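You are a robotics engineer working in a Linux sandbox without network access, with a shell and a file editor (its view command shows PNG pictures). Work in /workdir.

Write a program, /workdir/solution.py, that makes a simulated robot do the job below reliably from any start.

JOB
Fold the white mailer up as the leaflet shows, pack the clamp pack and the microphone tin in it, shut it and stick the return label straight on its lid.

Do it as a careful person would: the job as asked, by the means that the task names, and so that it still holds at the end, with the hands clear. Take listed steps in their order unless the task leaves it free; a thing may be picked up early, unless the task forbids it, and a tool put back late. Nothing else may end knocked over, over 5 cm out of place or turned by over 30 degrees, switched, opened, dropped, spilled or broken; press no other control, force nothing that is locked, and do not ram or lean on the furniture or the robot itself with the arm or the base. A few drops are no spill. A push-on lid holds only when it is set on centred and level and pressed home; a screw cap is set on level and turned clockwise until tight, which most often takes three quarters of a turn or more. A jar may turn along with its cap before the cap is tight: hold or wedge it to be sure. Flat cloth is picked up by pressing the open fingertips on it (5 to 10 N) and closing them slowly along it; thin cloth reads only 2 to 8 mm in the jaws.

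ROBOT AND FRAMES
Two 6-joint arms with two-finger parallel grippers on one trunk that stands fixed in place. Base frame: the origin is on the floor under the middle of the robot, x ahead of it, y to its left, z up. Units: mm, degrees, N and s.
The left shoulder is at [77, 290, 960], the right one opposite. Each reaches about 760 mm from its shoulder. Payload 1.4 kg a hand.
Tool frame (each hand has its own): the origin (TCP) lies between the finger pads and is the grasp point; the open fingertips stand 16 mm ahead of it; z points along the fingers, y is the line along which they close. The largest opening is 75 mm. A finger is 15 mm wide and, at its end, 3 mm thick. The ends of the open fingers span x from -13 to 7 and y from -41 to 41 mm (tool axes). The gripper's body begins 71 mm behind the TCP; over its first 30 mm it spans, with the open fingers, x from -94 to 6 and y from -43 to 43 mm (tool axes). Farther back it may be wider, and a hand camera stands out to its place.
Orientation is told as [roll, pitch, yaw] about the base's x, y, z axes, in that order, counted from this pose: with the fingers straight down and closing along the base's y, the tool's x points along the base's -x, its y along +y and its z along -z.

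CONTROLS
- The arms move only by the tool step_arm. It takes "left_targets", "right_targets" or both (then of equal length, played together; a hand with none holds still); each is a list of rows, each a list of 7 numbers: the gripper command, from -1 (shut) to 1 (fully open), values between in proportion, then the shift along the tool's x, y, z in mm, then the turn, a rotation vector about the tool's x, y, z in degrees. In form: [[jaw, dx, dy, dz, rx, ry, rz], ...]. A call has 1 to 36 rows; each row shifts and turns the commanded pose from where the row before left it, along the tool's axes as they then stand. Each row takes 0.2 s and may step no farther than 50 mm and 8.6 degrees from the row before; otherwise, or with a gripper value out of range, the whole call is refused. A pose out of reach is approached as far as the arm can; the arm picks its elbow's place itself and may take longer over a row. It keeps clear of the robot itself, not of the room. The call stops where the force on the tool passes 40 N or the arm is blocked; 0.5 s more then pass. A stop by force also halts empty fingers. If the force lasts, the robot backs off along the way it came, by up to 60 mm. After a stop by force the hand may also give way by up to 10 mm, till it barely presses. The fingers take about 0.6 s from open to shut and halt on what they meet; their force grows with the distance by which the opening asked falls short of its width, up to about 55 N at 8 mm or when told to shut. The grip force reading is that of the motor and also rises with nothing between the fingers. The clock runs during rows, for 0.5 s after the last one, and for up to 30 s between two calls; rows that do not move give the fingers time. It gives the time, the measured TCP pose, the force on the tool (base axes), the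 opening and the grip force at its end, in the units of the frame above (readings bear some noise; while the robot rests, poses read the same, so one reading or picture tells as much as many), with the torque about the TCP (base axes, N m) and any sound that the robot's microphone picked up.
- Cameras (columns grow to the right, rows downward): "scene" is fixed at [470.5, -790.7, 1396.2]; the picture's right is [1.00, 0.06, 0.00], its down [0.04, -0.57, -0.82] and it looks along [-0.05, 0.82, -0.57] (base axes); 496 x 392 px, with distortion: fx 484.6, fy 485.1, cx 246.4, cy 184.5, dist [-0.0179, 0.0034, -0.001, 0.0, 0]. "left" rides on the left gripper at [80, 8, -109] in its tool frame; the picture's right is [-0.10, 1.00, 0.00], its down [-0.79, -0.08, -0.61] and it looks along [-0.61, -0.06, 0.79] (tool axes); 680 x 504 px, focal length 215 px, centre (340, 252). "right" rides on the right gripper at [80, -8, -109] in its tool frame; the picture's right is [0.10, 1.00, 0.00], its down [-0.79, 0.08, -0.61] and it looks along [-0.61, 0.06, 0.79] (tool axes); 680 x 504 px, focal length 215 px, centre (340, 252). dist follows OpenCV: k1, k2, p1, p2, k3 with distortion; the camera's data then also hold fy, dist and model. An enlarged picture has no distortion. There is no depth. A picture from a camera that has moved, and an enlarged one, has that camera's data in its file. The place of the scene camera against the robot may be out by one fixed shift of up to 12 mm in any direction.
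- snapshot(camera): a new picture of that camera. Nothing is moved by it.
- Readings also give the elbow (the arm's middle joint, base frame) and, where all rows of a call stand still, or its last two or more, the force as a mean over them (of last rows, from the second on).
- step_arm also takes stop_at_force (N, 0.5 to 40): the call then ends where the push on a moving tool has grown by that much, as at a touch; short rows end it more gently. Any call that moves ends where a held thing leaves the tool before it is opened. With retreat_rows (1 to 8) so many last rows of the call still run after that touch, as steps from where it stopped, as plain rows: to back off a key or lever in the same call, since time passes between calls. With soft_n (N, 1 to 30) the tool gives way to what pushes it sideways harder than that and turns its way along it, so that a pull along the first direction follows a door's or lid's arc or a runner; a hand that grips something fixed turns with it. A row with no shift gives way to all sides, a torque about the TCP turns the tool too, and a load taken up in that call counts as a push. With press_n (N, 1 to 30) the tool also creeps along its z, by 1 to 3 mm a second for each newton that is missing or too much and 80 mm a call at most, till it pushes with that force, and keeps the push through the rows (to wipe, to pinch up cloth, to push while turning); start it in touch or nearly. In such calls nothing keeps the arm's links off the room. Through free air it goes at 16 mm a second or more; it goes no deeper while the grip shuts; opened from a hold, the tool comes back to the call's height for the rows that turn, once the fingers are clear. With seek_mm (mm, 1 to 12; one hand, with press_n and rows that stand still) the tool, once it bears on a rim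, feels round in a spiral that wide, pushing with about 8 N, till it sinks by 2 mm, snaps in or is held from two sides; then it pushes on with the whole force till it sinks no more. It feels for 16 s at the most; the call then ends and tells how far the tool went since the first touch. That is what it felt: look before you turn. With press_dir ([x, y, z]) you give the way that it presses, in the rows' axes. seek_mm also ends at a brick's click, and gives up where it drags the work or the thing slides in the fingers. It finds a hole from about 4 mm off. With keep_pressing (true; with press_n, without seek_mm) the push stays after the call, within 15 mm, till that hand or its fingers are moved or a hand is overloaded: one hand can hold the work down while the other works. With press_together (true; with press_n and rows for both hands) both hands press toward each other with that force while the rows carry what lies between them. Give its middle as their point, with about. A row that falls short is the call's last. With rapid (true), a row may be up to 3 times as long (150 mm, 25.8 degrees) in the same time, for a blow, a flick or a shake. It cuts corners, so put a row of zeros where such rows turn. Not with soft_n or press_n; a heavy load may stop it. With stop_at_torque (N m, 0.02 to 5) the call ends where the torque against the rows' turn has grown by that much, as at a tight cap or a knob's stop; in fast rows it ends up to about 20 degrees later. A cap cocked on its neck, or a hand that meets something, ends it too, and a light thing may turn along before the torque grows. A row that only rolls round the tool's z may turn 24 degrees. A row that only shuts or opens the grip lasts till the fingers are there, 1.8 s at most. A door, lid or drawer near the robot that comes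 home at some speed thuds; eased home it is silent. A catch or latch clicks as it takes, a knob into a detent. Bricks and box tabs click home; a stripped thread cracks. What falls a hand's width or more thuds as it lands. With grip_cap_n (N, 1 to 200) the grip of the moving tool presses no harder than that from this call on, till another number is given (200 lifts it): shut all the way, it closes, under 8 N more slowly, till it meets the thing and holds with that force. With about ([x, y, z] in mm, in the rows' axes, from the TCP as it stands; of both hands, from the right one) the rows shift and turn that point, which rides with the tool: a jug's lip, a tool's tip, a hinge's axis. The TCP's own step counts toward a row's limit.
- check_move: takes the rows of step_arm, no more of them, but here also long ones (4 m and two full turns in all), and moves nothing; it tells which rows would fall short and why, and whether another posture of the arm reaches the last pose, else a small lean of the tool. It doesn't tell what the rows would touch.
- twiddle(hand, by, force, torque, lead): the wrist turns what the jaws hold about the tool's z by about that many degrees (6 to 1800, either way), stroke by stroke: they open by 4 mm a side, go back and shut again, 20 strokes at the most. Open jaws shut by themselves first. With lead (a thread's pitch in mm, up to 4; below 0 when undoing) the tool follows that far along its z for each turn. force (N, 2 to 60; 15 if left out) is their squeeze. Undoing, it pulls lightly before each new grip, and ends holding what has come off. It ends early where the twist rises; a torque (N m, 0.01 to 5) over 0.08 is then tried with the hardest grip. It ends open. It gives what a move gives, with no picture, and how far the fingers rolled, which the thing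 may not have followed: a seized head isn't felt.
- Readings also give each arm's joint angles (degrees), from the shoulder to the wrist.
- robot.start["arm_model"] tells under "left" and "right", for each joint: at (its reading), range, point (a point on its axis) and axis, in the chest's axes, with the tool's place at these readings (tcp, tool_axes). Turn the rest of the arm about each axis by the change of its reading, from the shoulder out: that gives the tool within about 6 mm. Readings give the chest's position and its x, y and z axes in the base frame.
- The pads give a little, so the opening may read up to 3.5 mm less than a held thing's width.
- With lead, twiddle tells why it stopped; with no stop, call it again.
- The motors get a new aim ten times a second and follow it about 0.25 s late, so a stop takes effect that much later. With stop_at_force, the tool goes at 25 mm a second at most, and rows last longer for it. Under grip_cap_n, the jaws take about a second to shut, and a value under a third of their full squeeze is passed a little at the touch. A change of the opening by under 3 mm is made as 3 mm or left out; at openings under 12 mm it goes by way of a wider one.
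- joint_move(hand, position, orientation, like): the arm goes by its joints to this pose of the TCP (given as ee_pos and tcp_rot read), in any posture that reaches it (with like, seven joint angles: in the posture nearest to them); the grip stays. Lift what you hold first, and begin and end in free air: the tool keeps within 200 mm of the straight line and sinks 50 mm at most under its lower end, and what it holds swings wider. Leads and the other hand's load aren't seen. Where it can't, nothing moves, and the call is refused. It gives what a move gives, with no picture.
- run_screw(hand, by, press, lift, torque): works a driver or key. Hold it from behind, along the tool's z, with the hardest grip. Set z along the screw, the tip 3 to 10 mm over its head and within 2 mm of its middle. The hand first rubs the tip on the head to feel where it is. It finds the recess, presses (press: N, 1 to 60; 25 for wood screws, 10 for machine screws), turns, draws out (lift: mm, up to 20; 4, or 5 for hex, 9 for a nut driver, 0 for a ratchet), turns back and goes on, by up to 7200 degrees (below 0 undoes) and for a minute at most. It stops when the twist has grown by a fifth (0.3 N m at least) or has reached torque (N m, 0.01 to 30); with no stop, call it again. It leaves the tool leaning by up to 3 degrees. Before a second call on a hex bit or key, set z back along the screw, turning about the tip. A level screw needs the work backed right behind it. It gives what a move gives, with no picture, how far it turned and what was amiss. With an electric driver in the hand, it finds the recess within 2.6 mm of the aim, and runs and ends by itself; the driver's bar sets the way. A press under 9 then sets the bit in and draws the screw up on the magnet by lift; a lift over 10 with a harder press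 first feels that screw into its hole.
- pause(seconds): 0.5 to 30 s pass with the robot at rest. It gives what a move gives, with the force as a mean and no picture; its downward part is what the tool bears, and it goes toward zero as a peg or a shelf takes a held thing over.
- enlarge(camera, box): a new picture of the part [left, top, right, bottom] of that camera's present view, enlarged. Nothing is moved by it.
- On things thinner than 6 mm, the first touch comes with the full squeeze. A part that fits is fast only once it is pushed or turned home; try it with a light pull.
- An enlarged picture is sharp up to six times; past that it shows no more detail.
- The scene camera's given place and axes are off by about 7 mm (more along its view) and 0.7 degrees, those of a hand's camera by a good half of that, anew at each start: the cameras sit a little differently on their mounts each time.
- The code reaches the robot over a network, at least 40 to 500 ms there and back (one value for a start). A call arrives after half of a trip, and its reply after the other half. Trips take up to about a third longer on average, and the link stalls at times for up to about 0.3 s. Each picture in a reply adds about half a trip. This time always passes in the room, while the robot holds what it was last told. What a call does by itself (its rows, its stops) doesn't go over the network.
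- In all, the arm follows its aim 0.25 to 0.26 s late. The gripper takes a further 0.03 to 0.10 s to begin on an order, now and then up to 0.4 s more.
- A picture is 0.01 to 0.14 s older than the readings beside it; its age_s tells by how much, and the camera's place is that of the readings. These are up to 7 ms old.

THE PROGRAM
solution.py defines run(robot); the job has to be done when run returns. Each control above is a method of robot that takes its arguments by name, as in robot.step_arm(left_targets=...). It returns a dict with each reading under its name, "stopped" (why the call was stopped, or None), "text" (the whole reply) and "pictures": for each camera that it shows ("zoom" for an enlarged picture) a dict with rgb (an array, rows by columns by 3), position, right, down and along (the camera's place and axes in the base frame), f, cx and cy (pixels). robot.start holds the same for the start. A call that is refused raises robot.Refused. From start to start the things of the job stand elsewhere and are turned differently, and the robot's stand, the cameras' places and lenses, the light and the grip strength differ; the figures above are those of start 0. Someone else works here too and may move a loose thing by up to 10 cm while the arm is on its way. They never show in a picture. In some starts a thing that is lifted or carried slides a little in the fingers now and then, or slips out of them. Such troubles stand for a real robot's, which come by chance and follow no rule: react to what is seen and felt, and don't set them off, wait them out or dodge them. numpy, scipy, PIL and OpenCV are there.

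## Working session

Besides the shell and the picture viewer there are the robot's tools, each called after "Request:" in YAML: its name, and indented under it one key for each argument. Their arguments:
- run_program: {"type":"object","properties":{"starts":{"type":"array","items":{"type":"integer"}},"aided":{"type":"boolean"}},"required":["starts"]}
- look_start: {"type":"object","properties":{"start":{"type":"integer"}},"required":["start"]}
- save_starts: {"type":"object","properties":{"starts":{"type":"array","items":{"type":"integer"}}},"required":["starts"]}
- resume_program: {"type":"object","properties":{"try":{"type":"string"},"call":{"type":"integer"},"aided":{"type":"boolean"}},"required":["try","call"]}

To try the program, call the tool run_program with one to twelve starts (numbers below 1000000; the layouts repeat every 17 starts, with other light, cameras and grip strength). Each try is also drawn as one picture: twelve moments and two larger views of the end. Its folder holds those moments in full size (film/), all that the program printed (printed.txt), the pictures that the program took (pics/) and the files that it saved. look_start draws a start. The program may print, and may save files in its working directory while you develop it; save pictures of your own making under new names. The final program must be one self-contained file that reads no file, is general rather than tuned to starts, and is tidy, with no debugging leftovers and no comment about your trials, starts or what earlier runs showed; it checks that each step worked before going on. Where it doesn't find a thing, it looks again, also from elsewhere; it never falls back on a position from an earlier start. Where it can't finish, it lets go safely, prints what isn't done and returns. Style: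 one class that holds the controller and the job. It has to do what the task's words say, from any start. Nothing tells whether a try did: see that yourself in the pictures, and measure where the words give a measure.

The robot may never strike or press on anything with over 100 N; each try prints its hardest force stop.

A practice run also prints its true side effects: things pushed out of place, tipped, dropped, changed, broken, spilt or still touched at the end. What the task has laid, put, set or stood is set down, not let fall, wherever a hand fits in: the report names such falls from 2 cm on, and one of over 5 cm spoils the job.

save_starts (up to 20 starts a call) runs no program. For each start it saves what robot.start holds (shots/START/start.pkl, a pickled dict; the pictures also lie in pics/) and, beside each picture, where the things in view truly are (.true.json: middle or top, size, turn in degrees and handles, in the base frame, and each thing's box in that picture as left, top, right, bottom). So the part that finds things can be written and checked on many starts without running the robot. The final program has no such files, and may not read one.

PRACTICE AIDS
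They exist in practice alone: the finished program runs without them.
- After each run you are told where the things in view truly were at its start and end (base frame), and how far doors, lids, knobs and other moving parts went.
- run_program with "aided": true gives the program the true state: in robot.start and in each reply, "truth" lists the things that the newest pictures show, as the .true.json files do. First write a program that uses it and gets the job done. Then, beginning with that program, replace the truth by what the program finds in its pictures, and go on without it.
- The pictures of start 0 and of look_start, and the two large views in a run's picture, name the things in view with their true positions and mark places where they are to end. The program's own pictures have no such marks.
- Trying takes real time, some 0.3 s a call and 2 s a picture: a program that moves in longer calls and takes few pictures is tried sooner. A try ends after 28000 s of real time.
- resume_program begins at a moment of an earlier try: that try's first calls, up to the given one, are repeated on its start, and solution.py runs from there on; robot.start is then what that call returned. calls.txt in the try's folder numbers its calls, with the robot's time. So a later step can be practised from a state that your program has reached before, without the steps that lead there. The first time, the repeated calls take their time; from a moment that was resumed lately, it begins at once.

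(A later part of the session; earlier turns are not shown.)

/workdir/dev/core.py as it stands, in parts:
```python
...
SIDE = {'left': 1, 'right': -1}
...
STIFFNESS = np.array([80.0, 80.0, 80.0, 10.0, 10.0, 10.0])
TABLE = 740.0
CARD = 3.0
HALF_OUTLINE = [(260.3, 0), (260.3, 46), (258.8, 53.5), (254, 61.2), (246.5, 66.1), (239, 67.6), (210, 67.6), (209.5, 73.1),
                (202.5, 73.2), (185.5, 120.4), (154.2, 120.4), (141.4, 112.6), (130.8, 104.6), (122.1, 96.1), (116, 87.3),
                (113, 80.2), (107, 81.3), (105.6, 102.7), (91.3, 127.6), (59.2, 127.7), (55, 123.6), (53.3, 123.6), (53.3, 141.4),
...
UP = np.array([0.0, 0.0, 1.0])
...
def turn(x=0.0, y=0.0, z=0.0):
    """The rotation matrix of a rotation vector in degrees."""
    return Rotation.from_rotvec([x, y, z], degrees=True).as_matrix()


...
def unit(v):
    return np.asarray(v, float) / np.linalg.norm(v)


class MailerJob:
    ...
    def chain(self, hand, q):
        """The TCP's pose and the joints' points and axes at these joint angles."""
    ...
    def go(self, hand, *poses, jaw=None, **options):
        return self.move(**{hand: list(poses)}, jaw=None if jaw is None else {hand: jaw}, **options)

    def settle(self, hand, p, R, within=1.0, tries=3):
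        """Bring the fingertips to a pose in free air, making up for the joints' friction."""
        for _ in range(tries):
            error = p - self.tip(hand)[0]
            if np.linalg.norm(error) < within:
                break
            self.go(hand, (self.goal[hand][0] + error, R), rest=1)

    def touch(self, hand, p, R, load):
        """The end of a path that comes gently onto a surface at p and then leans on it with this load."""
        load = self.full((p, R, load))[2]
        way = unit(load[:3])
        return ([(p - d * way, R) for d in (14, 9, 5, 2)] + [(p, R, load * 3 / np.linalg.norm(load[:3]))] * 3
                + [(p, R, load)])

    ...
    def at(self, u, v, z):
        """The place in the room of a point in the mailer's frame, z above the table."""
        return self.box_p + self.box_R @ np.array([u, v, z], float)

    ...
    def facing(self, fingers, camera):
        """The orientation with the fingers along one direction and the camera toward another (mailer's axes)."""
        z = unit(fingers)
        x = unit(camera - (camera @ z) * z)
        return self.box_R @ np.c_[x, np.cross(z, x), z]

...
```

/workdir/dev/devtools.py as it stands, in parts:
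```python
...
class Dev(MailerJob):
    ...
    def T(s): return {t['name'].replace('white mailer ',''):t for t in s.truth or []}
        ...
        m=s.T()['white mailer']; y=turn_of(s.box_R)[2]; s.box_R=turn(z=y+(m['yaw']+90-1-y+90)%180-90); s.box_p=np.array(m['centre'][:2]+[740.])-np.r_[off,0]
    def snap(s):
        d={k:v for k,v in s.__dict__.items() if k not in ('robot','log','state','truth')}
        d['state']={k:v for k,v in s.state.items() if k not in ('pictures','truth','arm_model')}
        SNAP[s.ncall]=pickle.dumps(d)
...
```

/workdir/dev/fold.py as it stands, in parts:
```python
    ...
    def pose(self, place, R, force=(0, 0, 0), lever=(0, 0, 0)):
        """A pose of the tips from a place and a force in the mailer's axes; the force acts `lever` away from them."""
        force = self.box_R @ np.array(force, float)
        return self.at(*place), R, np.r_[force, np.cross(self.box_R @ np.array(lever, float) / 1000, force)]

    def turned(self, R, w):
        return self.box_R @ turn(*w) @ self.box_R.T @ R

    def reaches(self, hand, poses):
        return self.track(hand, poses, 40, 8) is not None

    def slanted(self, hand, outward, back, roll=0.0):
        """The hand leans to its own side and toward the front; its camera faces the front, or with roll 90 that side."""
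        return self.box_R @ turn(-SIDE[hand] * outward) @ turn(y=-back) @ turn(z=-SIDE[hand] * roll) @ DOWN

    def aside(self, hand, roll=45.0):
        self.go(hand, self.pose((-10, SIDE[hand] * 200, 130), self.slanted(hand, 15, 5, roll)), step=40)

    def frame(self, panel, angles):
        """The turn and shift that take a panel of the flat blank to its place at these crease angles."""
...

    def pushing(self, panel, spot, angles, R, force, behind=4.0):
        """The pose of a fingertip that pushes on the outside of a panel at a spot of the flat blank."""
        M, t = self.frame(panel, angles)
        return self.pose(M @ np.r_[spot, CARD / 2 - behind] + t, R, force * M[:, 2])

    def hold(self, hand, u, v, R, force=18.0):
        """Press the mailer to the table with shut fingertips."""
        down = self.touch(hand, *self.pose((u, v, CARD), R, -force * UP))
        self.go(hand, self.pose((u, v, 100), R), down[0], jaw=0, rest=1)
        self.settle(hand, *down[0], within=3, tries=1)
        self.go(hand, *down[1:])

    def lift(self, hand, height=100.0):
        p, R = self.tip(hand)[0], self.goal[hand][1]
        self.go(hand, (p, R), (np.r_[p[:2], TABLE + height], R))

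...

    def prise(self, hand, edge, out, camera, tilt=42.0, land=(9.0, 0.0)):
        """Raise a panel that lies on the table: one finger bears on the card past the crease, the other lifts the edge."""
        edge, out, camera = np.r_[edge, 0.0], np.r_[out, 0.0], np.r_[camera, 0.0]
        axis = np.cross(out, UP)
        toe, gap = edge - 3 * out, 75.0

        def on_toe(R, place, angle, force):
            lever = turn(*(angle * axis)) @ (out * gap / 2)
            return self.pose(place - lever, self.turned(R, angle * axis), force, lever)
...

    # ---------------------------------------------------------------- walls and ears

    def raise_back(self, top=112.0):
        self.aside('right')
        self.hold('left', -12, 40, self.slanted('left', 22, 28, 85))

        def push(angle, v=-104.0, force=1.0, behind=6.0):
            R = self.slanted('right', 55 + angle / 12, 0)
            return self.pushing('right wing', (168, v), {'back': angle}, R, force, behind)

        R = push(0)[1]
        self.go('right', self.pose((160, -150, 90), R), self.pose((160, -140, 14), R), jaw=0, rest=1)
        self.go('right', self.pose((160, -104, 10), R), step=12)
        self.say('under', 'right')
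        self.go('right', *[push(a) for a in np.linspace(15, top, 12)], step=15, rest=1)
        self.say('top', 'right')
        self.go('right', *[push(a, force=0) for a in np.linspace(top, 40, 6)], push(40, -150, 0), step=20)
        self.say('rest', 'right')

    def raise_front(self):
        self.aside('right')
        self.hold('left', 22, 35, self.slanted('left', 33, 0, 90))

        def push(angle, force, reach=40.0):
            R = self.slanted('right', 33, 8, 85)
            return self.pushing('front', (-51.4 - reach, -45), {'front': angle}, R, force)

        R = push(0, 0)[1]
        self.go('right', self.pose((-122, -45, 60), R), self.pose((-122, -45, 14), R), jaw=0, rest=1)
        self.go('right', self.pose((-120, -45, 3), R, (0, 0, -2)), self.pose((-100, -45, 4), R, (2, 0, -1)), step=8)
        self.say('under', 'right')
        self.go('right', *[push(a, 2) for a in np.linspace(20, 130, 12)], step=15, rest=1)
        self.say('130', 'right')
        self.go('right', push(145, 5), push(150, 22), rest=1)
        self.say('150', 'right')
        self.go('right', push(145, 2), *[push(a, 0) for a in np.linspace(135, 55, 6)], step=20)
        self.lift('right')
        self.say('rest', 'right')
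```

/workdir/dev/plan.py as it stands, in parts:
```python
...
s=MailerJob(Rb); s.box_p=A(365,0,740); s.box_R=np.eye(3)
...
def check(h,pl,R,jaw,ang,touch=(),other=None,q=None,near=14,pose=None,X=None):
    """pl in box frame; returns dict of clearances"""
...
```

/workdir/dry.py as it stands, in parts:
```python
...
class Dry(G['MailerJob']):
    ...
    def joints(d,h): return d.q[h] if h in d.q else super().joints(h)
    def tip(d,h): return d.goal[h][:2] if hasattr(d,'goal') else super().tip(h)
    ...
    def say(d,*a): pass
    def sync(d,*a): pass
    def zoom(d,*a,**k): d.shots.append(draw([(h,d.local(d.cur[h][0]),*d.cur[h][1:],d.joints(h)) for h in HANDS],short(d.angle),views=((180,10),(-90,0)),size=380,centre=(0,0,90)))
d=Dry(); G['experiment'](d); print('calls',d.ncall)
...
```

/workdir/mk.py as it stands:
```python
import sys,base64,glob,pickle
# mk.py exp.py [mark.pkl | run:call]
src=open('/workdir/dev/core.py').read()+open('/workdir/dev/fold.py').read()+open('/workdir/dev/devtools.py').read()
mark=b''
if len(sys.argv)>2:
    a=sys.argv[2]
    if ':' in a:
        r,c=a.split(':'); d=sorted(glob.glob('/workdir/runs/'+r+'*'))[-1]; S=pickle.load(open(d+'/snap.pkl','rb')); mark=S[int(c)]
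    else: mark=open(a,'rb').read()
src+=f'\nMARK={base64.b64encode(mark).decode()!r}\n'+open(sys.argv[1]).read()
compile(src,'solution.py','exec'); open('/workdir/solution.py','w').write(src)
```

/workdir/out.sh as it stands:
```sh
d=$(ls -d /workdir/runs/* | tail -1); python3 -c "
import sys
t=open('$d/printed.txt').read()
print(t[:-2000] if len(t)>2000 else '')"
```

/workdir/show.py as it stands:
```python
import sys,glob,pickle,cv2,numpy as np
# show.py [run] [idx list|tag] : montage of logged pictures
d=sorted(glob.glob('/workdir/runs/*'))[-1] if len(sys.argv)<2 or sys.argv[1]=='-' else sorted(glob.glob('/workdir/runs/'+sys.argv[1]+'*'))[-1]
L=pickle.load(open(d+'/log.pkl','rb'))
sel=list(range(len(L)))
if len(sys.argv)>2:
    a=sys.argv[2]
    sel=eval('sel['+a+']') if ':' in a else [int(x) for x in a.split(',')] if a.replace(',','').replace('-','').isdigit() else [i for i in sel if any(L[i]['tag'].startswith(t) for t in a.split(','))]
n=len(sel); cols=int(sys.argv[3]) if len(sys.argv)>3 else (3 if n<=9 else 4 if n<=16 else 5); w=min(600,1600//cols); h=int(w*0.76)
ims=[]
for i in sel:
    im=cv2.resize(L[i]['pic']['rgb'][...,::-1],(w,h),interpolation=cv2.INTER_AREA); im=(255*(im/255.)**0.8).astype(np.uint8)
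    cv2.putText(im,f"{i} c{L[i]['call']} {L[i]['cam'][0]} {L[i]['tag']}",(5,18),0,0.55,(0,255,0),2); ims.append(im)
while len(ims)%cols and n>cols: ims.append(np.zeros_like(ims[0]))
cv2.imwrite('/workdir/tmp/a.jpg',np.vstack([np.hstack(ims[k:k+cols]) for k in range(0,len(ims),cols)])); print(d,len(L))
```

View /workdir/tmp/a.jpg

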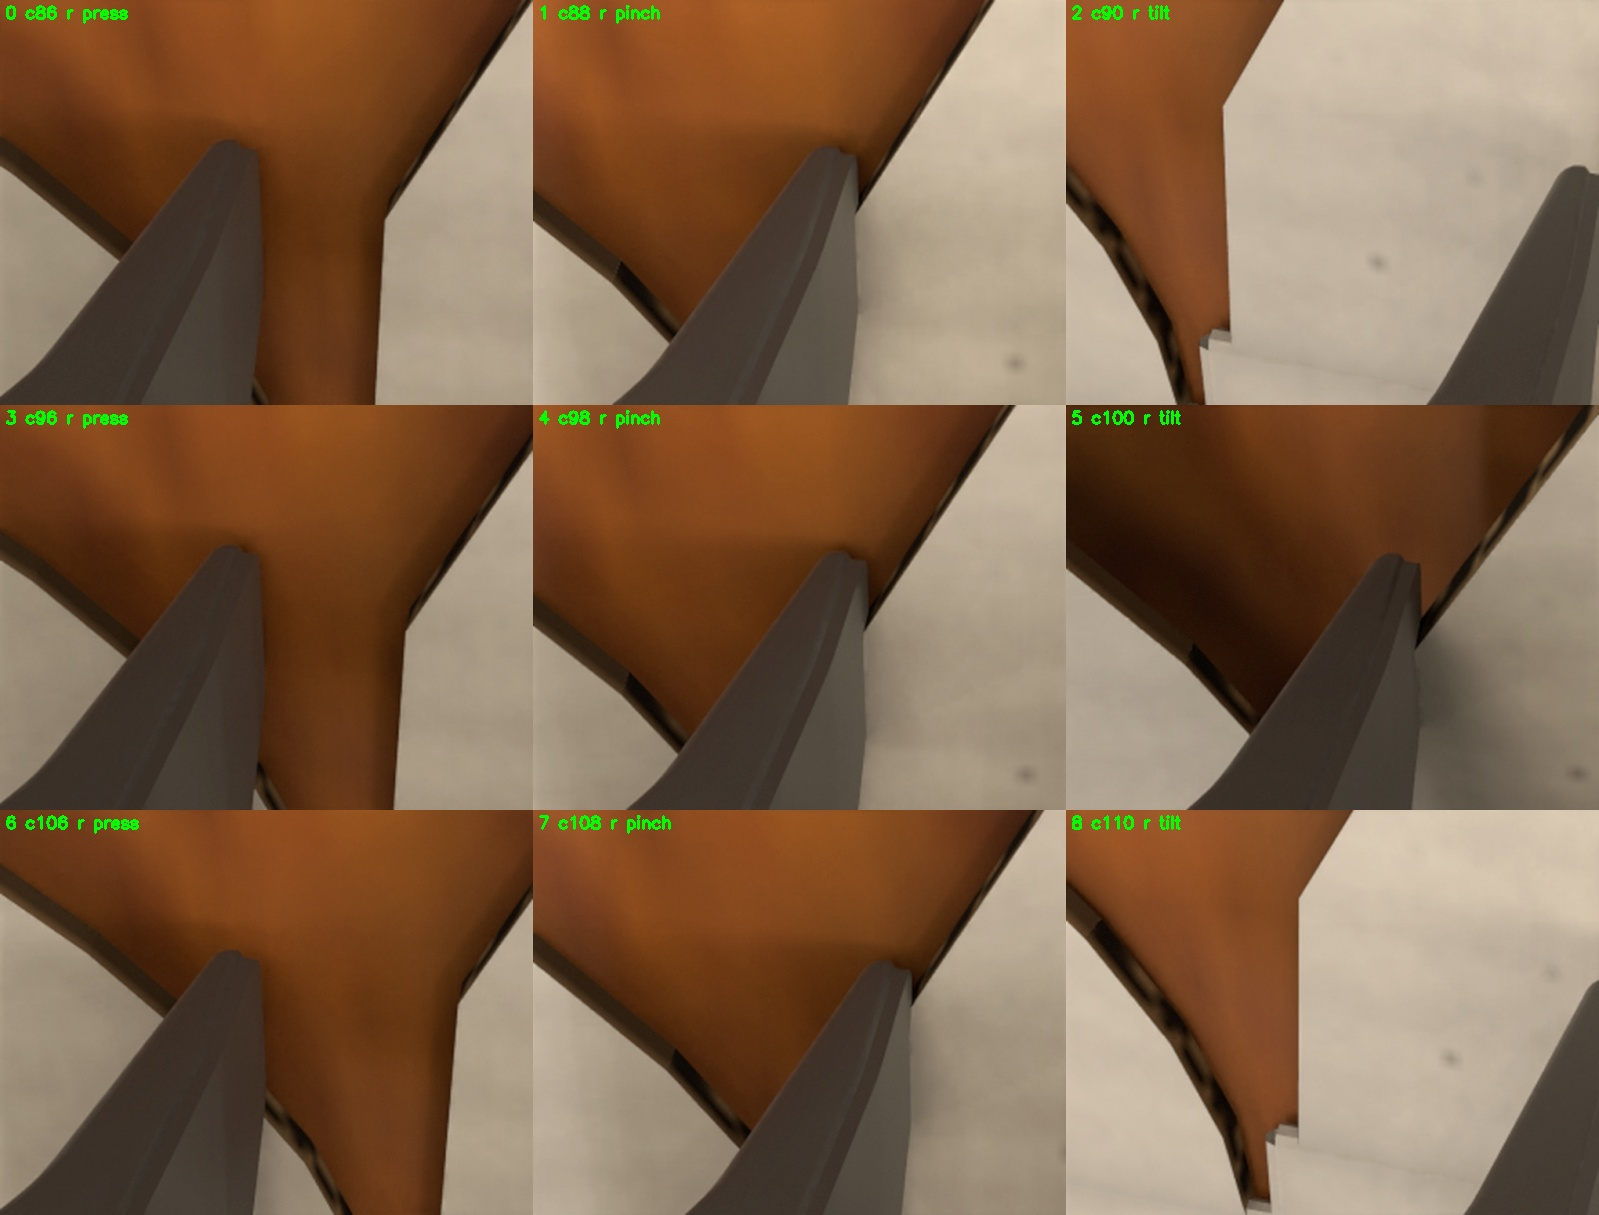

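```bash
cd /workdir
python3 - <<'E'
t=open('/workdir/dev/fold.py').read()
a=t.index('    def prise'); b=t.index('    # ---------------------------------------------------------------- walls')
t=t[:a]+'''    def prise(self, hand, edge, out, camera, tilt=42.0, land=(7.0, 0.0)):
        """Raise a panel that lies on the table: one finger bears on the card past the crease, the other lifts the edge."""
        edge, out, camera = np.r_[edge, 0.0], np.r_[out, 0.0], np.r_[camera, 0.0]
        axis = np.cross(out, UP)

        def on_toe(R, place, angle, force):
            lever = turn(*(angle * axis)) @ (out * OPEN / 2)
            return self.pose(place - lever, self.turned(R, angle * axis), force, lever)

        def on_heel(R, angle, width, press, share=0.9):
            lever = turn(*(angle * axis)) @ (-out * width / 2)
            return self.pose(edge - width * out + CARD * UP - lever, self.turned(R, angle * axis), -press * UP, share * lever)

        start = edge + land[0] * out + land[1] * camera
        for lean in (0.03, 0.15, 0.25, 0.35):
            R = self.facing(-lean * camera - UP, camera)
            down = self.touch(hand, *on_toe(R, start, -8, -4 * UP))
            down += [on_toe(R, edge - 2 * out, a, -f * UP - out) for a, f in ((-8, 4), (-3, 6))] + [on_heel(R, -2.3, OPEN, 30, 0.2)]
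            if self.reaches(hand, down + [on_heel(R, tilt + 1, OPEN, 30), on_heel(R, tilt + 1, 60, 0)]):
                break
        self.go(hand, on_toe(R, start + 60 * UP, -8, 0 * UP), down[0], jaw=OPEN, rest=1, grip_cap_n=200)
        self.settle(hand, *down[0], within=1.5, tries=2)
        self.go(hand, *down[1:], step=5)
        self.go(hand, jaw=0, rest=2, grip_cap_n=13)
        width = self.state[hand + '_grip_width']
        self.say('pinch %.2f %.0fN' % (lean, self.state[hand + '_grasp_force']), hand)
        self.go(hand, *[on_heel(R, a, width, 30) for a in np.r_[4, np.linspace(11, tilt, 5)]], swing=8.3)
        self.say('tilt %.0fN' % self.state[hand + '_grasp_force'], hand)
        held = self.state[hand + '_grip_width'] > 50
        self.go(hand, on_heel(R, tilt, OPEN, 10), jaw=OPEN, grip_cap_n=200, rest=1)
        p, tilted = on_heel(R, tilt, OPEN, 0)[:2]
        self.go(hand, (p, tilted), (p + 60 * UP, R))
        return held

'''+t[b:]
a=t.index('    def raise_front')
t=t[:a]+'''    def raise_front(self):
        self.aside('right')
        self.hold('left', 22, 30, self.slanted('left', 33, 0, 90), 24)
        R = self.slanted('right', 33, 8, 85)

        def push(angle, force):
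            return self.pushing('front', (-51.4 - 40, -40), {'front': angle}, R, force)

        def edge(angle, force):
            M, t = self.frame('front', {'front': angle})
            return self.pose(M @ [-109, -40, 0] + t + [-1, 0, -17], R, force * unit(M[:, 2] + [1, 0, 0]))

        self.go('right', self.pose((-122, -45, 60), R), self.pose((-120, -45, 14), R), jaw=0, rest=1)
        self.go('right', self.pose((-114, -45, 5), R), edge(22, 1.5), step=5, rest=1)
        self.say('under', 'right')
        self.go('right', *[edge(a, 2.5) for a in np.linspace(30, 70, 6)], step=15, rest=1)
        self.say('70', 'right')
        self.go('right', *[push(a, 2) for a in np.linspace(80, 130, 6)], step=15, rest=1)
        self.say('130', 'right')
        p = push(145, 0)[0]
        self.go('right', (p, R, self.box_R @ [2, 0, -4]), (p, R, self.box_R @ [6, 0, -24]), rest=1)
        self.say('150', 'right')
        self.go('right', push(145, 2), *[push(a, 0) for a in np.linspace(135, 65, 6)], step=20)
        self.lift('right')
        self.say('rest', 'right')
'''
open('/workdir/dev/fold.py','w').write(t)
t=open('/workdir/dev/core.py').read()
t=t.replace("CARD = 3.0\n","CARD = 3.0\nOPEN = 75.0\n",1)
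open('/workdir/dev/core.py','w').write(t)
E
cat > dev/e18.py <<'E'
def experiment(s):
    s.sync()
    for h,e,o,c,t,l in (('right',(106.3,-94),(1,0),(0,-1),48,(8,8)),):
        for k in range(3):
            if s.prise(h,e,o,c,t,l): break
        s.say('prised')
    s.sync()
    s.raise_back(); s.zoom(s.at(50,0,50),220,'back')
    s.lift('left'); s.lift('right',150); s.angle={'back':55}; s.sync()
    s.raise_front(); s.zoom(s.at(0,0,50),220,'front')
E
python3 dry.py dev/e18.py 385 10 -5; python3 mk.py dev/e18.py 029:82
```

```text
1 __init__:14 ljoint=13
2 __init__:14 rjoint=11
36 raise_front:532 rarm=7
37 raise_front:535 rarm=1
38 raise_front:537 rarm=1
calls 39
```

Request:
resume_program:
  try: "029_start0"
  call: 82
  aided: true

```text
start 0: the program ran to its end; ended at 254 s after 39 calls; force stops 0; side effects: ml box is still touched; picture: runs/031_start0/film.png
truly, at the start (base frame, mm): white mailer middle [432.0, -7.0, 741.0], turned -121.0 degrees; clamp pack middle [454.0, 276.0, 752.0], turned -25.0 degrees; white mailer inside top [435.0, -9.0, 743.0], turned -121.0 degrees; microphone tin middle [500.0, 360.0, 752.0], turned -29.0 degrees; return label middle [460.0, -315.0, 815.0], turned -101.0 degrees; white mailer left front ear middle [417.0, 122.0, 741.0], turned to -0.0 degrees (shut 90.0, open 0.0); white mailer front wall middle [364.0, 35.0, 741.0], turned to 0.0 degrees (shut 90.0, open 0.0); white mailer right front ear middle [312.0, -54.0, 741.0], turned to -0.0 degrees (shut 90.0, open 0.0); white mailer right wall top middle [358.0, -130.0, 741.0], turned to -0.0 degrees (shut 90.0, open 0.0); white mailer right inner wall middle [342.0, -156.0, 741.0], turned to -0.0 degrees (shut 90.0, open 0.0);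 white mailer left outer wall middle [490.0, 89.0, 741.0], turned to -0.0 degrees (shut 90.0, open 0.0); white mailer right outer wall middle [374.0, -103.0, 741.0], turned to -0.0 degrees (shut 90.0, open 0.0); white mailer left wall top middle [506.0, 117.0, 741.0], turned to -0.0 degrees (shut 90.0, open 0.0); white mailer left inner wall middle [522.0, 143.0, 741.0], turned to -0.0 degrees (shut 90.0, open 0.0); white mailer right back ear middle [446.0, -135.0, 741.0], turned to 0.0 degrees (shut 90.0, open 0.0); loan tray middle [477.0, 318.0, 744.0], turned -29.0 degrees
truly, at the end (base frame, mm): white mailer middle [383.0, 15.0, 741.0], turned -95.0 degrees; clamp pack middle [454.0, 276.0, 752.0], turned -25.0 degrees; white mailer inside top [387.0, 15.0, 743.0], turned -95.0 degrees; microphone tin middle [500.0, 360.0, 752.0], turned -29.0 degrees; return label middle [460.0, -315.0, 815.0], turned -101.0 degrees; white mailer back wall middle [453.0, 9.0, 762.0], turned to 46.8 degrees (shut 90.0, open 0.0); white mailer left outer wall middle [391.0, 127.0, 742.0], turned to 0.0 degrees (shut 90.0, open 0.0); white mailer left back ear middle [460.0, 111.0, 761.0], turned to 0.1 degrees (shut 90.0, open 0.0); white mailer right front ear middle [309.0, -82.0, 765.0], turned to 1.3 degrees (shut 90.0, open 0.0); white mailer front wall middle [316.0, 20.0, 765.0], turned to 57.4 degrees (shut 90.0, open 0.0); white mailer left wall top middle [394.0, 158.0, 742.0], turned to 1.0 degrees (shut 90.0, open 0.0); white mailer left front ear middle [325.0, 122.0, 764.0], turned to 0.2 degrees (shut 90.0, open 0.0); white mailer lid middle [506.0, 5.0, 820.0], turned to 0.9 degrees (shut 90.0, open 0.0); white mailer left lid wing middle [514.0, 97.0, 820.0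], turned to 0.0 degrees (shut 90.0, open 0.0); white mailer left inner wall middle [396.0, 188.0, 749.0], turned to 14.3 degrees (shut 90.0, open 0.0); white mailer right outer wall middle [374.0, -97.0, 742.0], turned to 0.0 degrees (shut 90.0, open 0.0)
truly, parts that move: white mailer left front ear turns from 90 (shut) to 0 (open) degrees: -0 at the start, -0 to 0.2 on the way, 0.2 at the end; white mailer front wall turns from 90 (shut) to 0 (open) degrees: 0 at the start, 0 to 105.2 on the way, 57.4 at the end; white mailer right front ear turns from 90 (shut) to 0 (open) degrees: -0 at the start, -0 to 6.8 on the way, 1.3 at the end; white mailer right wall top turns from 90 (shut) to 0 (open) degrees: -0 at the start, -0 to 1.2 on the way, 1 at the end; white mailer right inner wall turns from 90 (shut) to 0 (open) degrees: -0 at the start, -0 to 14.8 on the way, 14.8 at the end; white mailer left outer wall turns from 90 (shut) to 0 (open) degrees: -0 at the start, -0 to 0.1 on the way, 0 at the end; white mailer right outer wall turns from 90 (shut) to 0 (open) degrees: -0 at the start, -0 to 1.1 on the way, 0 at the end; white mailer left wall top turns from 90 (shut) to 0 (open) degrees: -0 at the start, -0 to 1.1 on the way, 1 at the end
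 87 pinch 0.03 14N R(68.7,-97.8,-3.3) d(0,4,5) r(0,-1,0) F(1,-1,28) w65 F=21 Rt=1 Ri=15 |box 2,5,2 y1 t0
 88 tilt 0N R(39.6,-101.7,1.8) d(24,8,25) r(1,-7,-1) F(-1,1,25) w12 F=21 B=2 lid=-1 Rt=1 Ri=15 |box 3,5,2 y2 t0
 95 pinch 0.03 14N R(69.6,-98.4,-2.9) d(-1,4,4) r(0,-1,0) F(2,-1,27) w66 F=21 B=3 lid=-1 Rt=1 Ri=15 |box 3,6,2 y1 t0
 96 tilt 3N R(56.6,-101.6,12.6) d(6,8,15) r(-0,-3,0) F(2,-0,25) w52 F=21 B=49 lid=-1 RBe=14 Ro=1 Rt=1 Ri=15 |box -0,6,3 y1 t1
 98 prised F=21 B=15 Rt=1 Ri=15 |box -8,9,2 y0 t0
104 under R(163.5,-107.2,16.1) d(-4,3,-6) r(-0,1,0) F(3,-1,-0) w0 F=21 B=16 Lt=1 Li=14 |box 1,5,1 y1 t0
105 top R(17.3,-107.0,106.4) d(-4,3,5) r(1,0,1) F(3,-1,-0) w0 F=21 B=104 lid=6 Lt=1 Rw=14 |box 2,5,1 y2 t0
106 rest R(143.8,-147.7,73.6) d(1,-2,-2) r(1,0,0) F(-5,1,1) w0 F=21 B=48 Lt=1 Li=14 Rw=5 |box 2,5,1 y2 t0
115 under R(-109.1,-43.2,5.1) d(3,3,-0) r(0,-0,0) F(-4,-1,2) w0 F=19 B=47 lid=1 Lt=1 Li=14 |box 1,5,1 y1 t0
116 70 R(-91.5,-44.2,30.5) d(18,4,8) r(1,-4,-1) F(-6,-1,-2) w0 F=49 B=47 lid=1 Lt=1 Li=14 |box 1,5,1 y1 t0
117 130 R(-47.7,-41.4,31.7) d(19,1,3) r(0,-3,-1) F(-7,-2,3) w0 F=100 B=47 lid=1 Lt=1 Rt=1 |box 1,5,1 y1 t0
118 150 R(-53.6,-62.6,1.0) d(33,23,27) r(5,-6,-0) F(-5,5,15) w0 F=105 B=47 lid=1 RFe=7 Lt=1 Rt=1 Ri=15 |box 2,5,1 y1 t0
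120 rest R(-79.2,-48.8,93.9) d(2,3,6) r(0,-0,-0) F(1,-0,-2) w0 F=57 B=47 lid=1 RFe=1 Lt=1 Li=14 |box 3,5,1 y1 t0
```

```bash
cd /workdir
python3 - <<'E'
t=open('/workdir/dev/fold.py').read()
a=t.index('    def pushing'); b=t.index('    def hold')
t=t[:a]+'''    def outside(self, panel, spot, angles, behind=4.0):
        """Where a fingertip stands that touches the outside of a panel at a spot of the flat blank, and the way it pushes."""
        M, t = self.frame(panel, angles)
        return M @ np.r_[spot, CARD / 2 - behind] + t, M[:, 2]

    def stiffness(self, hand, way):
        """The force per millimetre with which the arm resists a push along this direction."""
        points, axes = self.chain(hand, self.joints(hand))[2:]
        levers = np.cross(axes, (self.tip(hand)[0] - points) / 1000) @ way
        return 1e-3 / (levers ** 2 / STIFFNESS).sum()

    def sweep(self, hand, path, stops, force, most=10.0):
        """Push a panel through these angles, the harder the more the fingertip lags; path(angle) is place, way, orientation."""
        for a, b in zip(stops, stops[1:] + stops[-1:] * 2):
            steps = [path(angle) for angle in np.linspace(a, b, int(abs(b - a) / 12) + 2)[1:]]
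            self.go(hand, *[self.pose(place, R, force * way) for place, way, R in steps], step=15, rest=1)
            way = self.box_R @ steps[-1][1]
            lag = (self.goal[hand][0] - self.tip(hand)[0]) @ way
            self.say('sweep %.0f %.1fN lag %.0f' % (b, force, lag), hand)
            if b == stops[-1] and lag < 3:
                break
            force = np.clip(force + 0.9 * lag * self.stiffness(hand, way), 0, most)
        return lag

'''+t[b:]
a=t.index('    def raise_back')
t=t[:a]+'''    def raise_back(self, top=112):
        self.aside('right')
        self.hold('left', -12, 40, self.slanted('left', 22, 28, 85))

        def wing(angle, v=-100.0):
            return *self.outside('right wing', (168, v), {'back': angle}, 6), self.slanted('right', 55 + angle / 12, 0)

        R = wing(0)[2]
        self.go('right', self.pose((160, -150, 90), R), self.pose((160, -140, 14), R), jaw=0, rest=1)
        self.go('right', self.pose((160, -104, 10), R), step=12)
        self.sweep('right', wing, [8, 60, top], 1.8, 4)
        self.go('right', *[self.pose(p, R) for p, _, R in [wing(a) for a in np.linspace(top, 40, 6)] + [wing(40, -150)]], step=20)
        self.say('rest', 'right')

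    def raise_front(self):
        self.aside('right')
        self.hold('left', 22, 35, self.slanted('left', 33, 0, 90), 26)
        R = self.slanted('right', 35, 8, 85)

        def wall(angle):
            edge, way = self.outside('front', (-109, -40), {'front': angle}, 2)
            face = self.outside('front', (-51.4 - 43, -40), {'front': angle})[0]
            return (edge - [0, 0, 16], unit(way + [0.4, 0, 0]), R) if angle < 75 else (face, way, R)

        self.go('right', self.pose((-122, -42, 60), R), self.pose((-120, -42, 14), R), jaw=0, rest=1)
        self.go('right', self.pose((-114, -42, 5), R), self.pose(wall(22)[0], R, (1.5, 0, 0)), step=5)
        self.sweep('right', wall, [22, 50, 90, 115, 135], 4)
        p = self.tip('right')[0]
        self.go('right', (p, R, self.box_R @ [4, 0, -6]), (p + self.box_R @ [4, 0, -6], R, self.box_R @ [9, 0, -22]), rest=1)
        self.say('150', 'right')
        self.go('right', *[self.pose(wall(a)[0], R) for a in np.linspace(135, 76, 6)], self.pose((-72, -40, 50), R), step=20)
        self.lift('right')
        self.say('rest', 'right')

    def fold_front_ear(self, hand):
        """One finger takes the ear round its crease, the other comes behind the wall, and the jaws press them together."""
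        side, angle = SIDE[hand], self.angle['front']
        M, t = self.frame('front', self.angle)
        R = self.slanted(hand, 24, 90 - angle, 90)

        def at(inward, v, jaw, force=(0, 0), height=22.0):
            return *self.pose(M @ [-51.4 - height, side * v, CARD / 2 + inward] + t, R, M @ [0, side * force[1], force[0]]), jaw

        self.go(hand, at(-42, 125, 46, height=90), at(-42, 112, 46), rest=1)
        self.go(hand, at(-22, 112, 46, (2, 0)), at(-6, 110, 46, (2, -1)), at(8, 100, 46, (1, -2)), at(7, 75, 46, (-1, -2.5)),
                at(3, 52, 46, (-1, -1.5)), step=10, rest=1)
        self.say('round', hand)
        self.go(hand, at(1.5, 52, 9), rest=3)
        self.say('pinched', hand)
        self.go(hand, at(3, 52, 46), at(8, 52, 50, height=90), step=20)
        self.say('rest', hand)

    def fold_back_ear(self, hand, top=160):
        side = SIDE[hand]

        def ear(angle, behind=5.0):
            R = self.slanted(hand, 50 - angle / 9, 5 + angle / 6, angle / 4)
            return *self.outside(hand + ' back ear', (80, side * 114), {**self.angle, hand + ' back ear': angle}, behind), R

        p, _, R = ear(0, 14)
        self.go(hand, self.pose(p + [0, side * 45, 60], R), self.pose(p + [0, side * 35, 2], R), self.pose(p, R), jaw=0, rest=1)
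        self.say('behind', hand)
        self.sweep(hand, ear, [0, 60, 120, top], 2, 5)
        p, way, R = ear(top)
        self.go(hand, self.pose(p, R), self.pose(p - 25 * way, R), self.pose(p + [-40, 0, 70], R))
        self.say('rest', hand)
'''
open('/workdir/dev/fold.py','w').write(t)
t=open('/workdir/dev/devtools.py').read()
t=t.replace("    def snap(s):","""    def sync_angles(s):
        if not hasattr(s,'angle'): s.angle={}
        for k,v in s.T().items():
            if 'now' in v: s.angle[k.replace(' wall top',' top').replace(' wall','').replace('tuck ','').replace('lid wing','wing')]=v['now']
    def snap(s):""")
open('/workdir/dev/devtools.py','w').write(t)
t=open('/workdir/dry.py').read()
t=t.replace("    def sync(d,*a): pass","    def sync(d,*a): pass\n    def sync_angles(d,*a): pass")
open('/workdir/dry.py','w').write(t)
E
cat > dev/e20.py <<'E'
def experiment(s):
    s.angle={'back':48,'front':21}
    s.lift('left'); s.lift('right',150); s.sync()
    s.raise_front(); s.angle['front']=80; s.sync_angles()
    s.aside('right',90); s.fold_front_ear('right'); s.angle['right front ear']=95; s.aside('right',20); s.sync_angles()
    s.fold_back_ear('right'); s.angle['right back ear']=90
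    s.zoom(s.at(0,-40,30),130,'ears')
    s.lift('left'); s.aside('left',90); s.sync(); s.sync_angles()
    s.hold('right', 5, -20, s.slanted('right', 20, 0, 90), 22)
    s.fold_front_ear('left'); s.angle['left front ear']=95; s.aside('left',20); s.sync_angles()
    s.fold_back_ear('left'); s.angle['left back ear']=90
    s.zoom(s.at(0,0,30),160,'ears')
E
python3 dry.py dev/e20.py 383 10 -5
```

```text
1 __init__:14 ljoint=13
2 __init__:14 rjoint=11
3 lift:452 ljoint=13
4 lift:452 rjoint=13
14 raise_front:545 rarm=13
15 raise_front:547 rarm=12
19 fold_front_ear:561 rarm=-1
20 fold_front_ear:564 rarm=1
21 fold_front_ear:566 rarm=1
28 lift:452 larm=14
33 fold_front_ear:561 larm=-12
34 fold_front_ear:564 larm=-3
35 fold_front_ear:566 larm=-11
40 fold_back_ear sweep:434 larm=-7
41 fold_back_ear:581 larm=-8
calls 41
```

```bash
cd /workdir && sed -i "s/R = self.slanted(hand, 24, 90 - angle, 90)/R = self.slanted(hand, 30, 90 - angle, 90)/; s/50 - angle \/ 9, 5 + angle \/ 6/52 - angle \/ 12, 5 + angle \/ 6/" dev/fold.py && sed -i "s/s.hold('right', 5, -20, s.slanted('right', 20, 0, 90), 22)/s.hold('right', 15, -26, s.slanted('right', 33, 0, 90), 22)/" dev/e20.py && python3 dry.py dev/e20.py 383 10 -5; python3 mk.py dev/e20.py 031:106
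```

```text
1 __init__:14 ljoint=13
2 __init__:14 rjoint=11
3 lift:452 ljoint=13
4 lift:452 rjoint=13
14 raise_front:545 rarm=13
15 raise_front:547 rarm=12
19 fold_front_ear:561 rarm=11
20 fold_front_ear:564 rarm=13
21 fold_front_ear:566 rarm=14
31 hold:448 rbody:RBe=8
33 fold_front_ear:561 larm=3
34 fold_front_ear:564 larm=6
35 fold_front_ear:566 larm=6
calls 41
```

Request:
resume_program:
  try: "031_start0"
  call: 106
  aided: true

```text
start 0: the program ran to its end; ended at 265 s after 19 calls; force stops 0; side effects: ml box is still touched; ml box front is still touched; ml box right front ear is still touched; picture: runs/032_start0/film.png
truly, at the start (base frame, mm): white mailer middle [432.0, -7.0, 741.0], turned -121.0 degrees; clamp pack middle [454.0, 276.0, 752.0], turned -25.0 degrees; white mailer inside top [435.0, -9.0, 743.0], turned -121.0 degrees; microphone tin middle [500.0, 360.0, 752.0], turned -29.0 degrees; return label middle [460.0, -315.0, 815.0], turned -101.0 degrees; white mailer left front ear middle [417.0, 122.0, 741.0], turned to -0.0 degrees (shut 90.0, open 0.0); white mailer front wall middle [364.0, 35.0, 741.0], turned to 0.0 degrees (shut 90.0, open 0.0); white mailer right front ear middle [312.0, -54.0, 741.0], turned to -0.0 degrees (shut 90.0, open 0.0); white mailer right wall top middle [358.0, -130.0, 741.0], turned to -0.0 degrees (shut 90.0, open 0.0); white mailer right inner wall middle [342.0, -156.0, 741.0], turned to -0.0 degrees (shut 90.0, open 0.0); white mailer left outer wall middle [490.0, 89.0, 741.0], turned to -0.0 degrees (shut 90.0, open 0.0); white mailer right outer wall middle [374.0, -103.0, 741.0], turned to -0.0 degrees (shut 90.0, open 0.0); white mailer left wall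 top middle [506.0, 117.0, 741.0], turned to -0.0 degrees (shut 90.0, open 0.0); white mailer left inner wall middle [522.0, 143.0, 741.0], turned to -0.0 degrees (shut 90.0, open 0.0); white mailer right back ear middle [446.0, -135.0, 741.0], turned to 0.0 degrees (shut 90.0, open 0.0); loan tray middle [477.0, 318.0, 744.0], turned -29.0 degrees
truly, at the end (base frame, mm): white mailer middle [381.0, 15.0, 742.0], turned -96.0 degrees; clamp pack middle [454.0, 276.0, 752.0], turned -25.0 degrees; white mailer inside top [385.0, 15.0, 743.0], turned -96.0 degrees; microphone tin middle [500.0, 360.0, 752.0], turned -29.0 degrees; return label middle [460.0, -315.0, 815.0], turned -101.0 degrees; white mailer right front ear middle [326.0, -38.0, 769.0], turned to 161.4 degrees (shut 90.0, open 0.0); white mailer back wall middle [451.0, 8.0, 762.0], turned to 47.1 degrees (shut 90.0, open 0.0); white mailer right outer wall middle [370.0, -96.0, 742.0], turned to 0.0 degrees (shut 90.0, open 0.0); white mailer left outer wall middle [392.0, 126.0, 742.0], turned to 0.0 degrees (shut 90.0, open 0.0); white mailer left back ear middle [461.0, 110.0, 761.0], turned to 0.1 degrees (shut 90.0, open 0.0); white mailer front wall middle [325.0, 21.0, 769.0], turned to 79.7 degrees (shut 90.0, open 0.0); white mailer right wall top middle [366.0, -128.0, 742.0], turned to 1.0 degrees (shut 90.0, open 0.0); white mailer left front ear middle [331.0, 122.0, 767.0], turned to -11.4 degrees (shut 90.0, open 0.0); white mailer left wall top middle [395.0, 158.0, 742.0], turned to 1.0 degrees (shut 90.0, open 0.0); white mailer right inner wall middle [363.0, -158.0, 749.0], turned to 14.8 degrees (shut 90.0, open 0.0); white mailer lid middle [504.0, 3.0, 820.0], turned to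 0.9 degrees (shut 90.0, open 0.0)
truly, parts that move: white mailer left front ear turns from 90 (shut) to 0 (open) degrees: -0 at the start, -24 to 0.2 on the way, -11.4 at the end; white mailer front wall turns from 90 (shut) to 0 (open) degrees: 0 at the start, 0 to 146.1 on the way, 79.7 at the end; white mailer right front ear turns from 90 (shut) to 0 (open) degrees: -0 at the start, -24 to 161.5 on the way, 161.4 at the end; white mailer right wall top turns from 90 (shut) to 0 (open) degrees: -0 at the start, -0 to 1.2 on the way, 1 at the end; white mailer right inner wall turns from 90 (shut) to 0 (open) degrees: -0 at the start, -0 to 14.8 on the way, 14.8 at the end; white mailer left outer wall turns from 90 (shut) to 0 (open) degrees: -0 at the start, -0 to 0.1 on the way, 0 at the end; white mailer right outer wall turns from 90 (shut) to 0 (open) degrees: -0 at the start, -0 to 1.1 on the way, 0 at the end; white mailer left wall top turns from 90 (shut) to 0 (open) degrees: -0 at the start, -0 to 1.1 on the way, 1 at the end
115 sweep 50 4.0N lag 8 R(-96.4,-43.7,23.7) d(6,4,5) r(1,-1,-0) F(-6,-2,-2) w0 F=42 B=47 lid=1 Lt=1 Li=14 |box 1,5,1 y1 t0
116 sweep 90 4.9N lag -2 R(-53.5,-44.3,43.0) d(-2,4,1) r(0,1,1) F(-4,-1,-0) w0 F=91 B=47 lid=1 Lt=1 Rt=1 |box 1,5,1 y1 t0
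117 sweep 115 4.7N lag -0 R(-37.4,-44.3,40.0) d(1,4,2) r(1,0,1) F(-6,-2,1) w0 F=113 B=47 lid=1 Lt=1 Rt=1 |box 1,5,1 y1 t0
118 sweep 135 4.6N lag 0 R(-26.4,-44.6,32.5) d(3,5,2) r(1,-0,1) F(-6,-2,3) w0 F=134 B=47 lid=1 Lt=1 Rt=1 |box 1,5,1 y1 t0
119 150 R(-21.9,-47.5,23.3) d(-1,3,3) r(1,1,0) F(-8,1,20) w0 F=146 B=47 lid=1 LFe=-24 RFe=-24 Lt=1 Rt=1 |box 1,5,1 y1 t0
121 rest R(-68.4,-39.2,97.7) d(-1,0,2) r(0,-0,-0) F(-0,-1,-2) w0 F=79 B=47 lid=1 LFe=-11 RFe=-11 Lt=1 Li=14 |box 1,5,1 y1 t0
124 round R(-61.9,-105.0,22.7) d(9,53,1) r(9,-2,6) F(-8,-20,21) w46 F=94 B=47 lid=1 LFe=-11 RFe=43 Lt=1 Rt=1 Ri=15 |box 1,5,1 y1 t0
   ! 125 stopped in row 4 (right hand): the held thing left the tool; the commanded pose is now the measured one
125 ABORT L(17.6,35.2,6.3) d(4,-0,-3) r(0,-1,-0) F(0,-0,3) w0 R(-55.9,-71.9,18.7) d(0,0,0) r(0,0,0) F(0,1,-1) w9 F=80 B=47 lid=1 LFe=-11 RFe=162 Lt=1 Rt=1 Ri=15 |box 1,5,2 y0 t0
ERR stopped in row 4 (right hand): the held thing left the tool; the commanded pose is now the measured one ['experiment:674', 'fold_front_ear:564', 'go:200', 'move:612']
```

```bash
cd /workdir && sh out.sh; python3 show.py - : 2
```

```text
Traceback (most recent call last):
  File "/workdir/show.py", line 15, in <module>
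    cv2.imwrite('/workdir/tmp/a.jpg',np.vstack([np.hstack(ims[k:k+cols]) for k in range(0,len(ims),cols)])); print(d,len(L))
                                     ~~~~~~~~~^^^^^^^^^^^^^^^^^^^^^^^^^^^^^^^^^^^^^^^^^^^^^^^^^^^^^^^^^^^^
ValueError: need at least one array to concatenate
```

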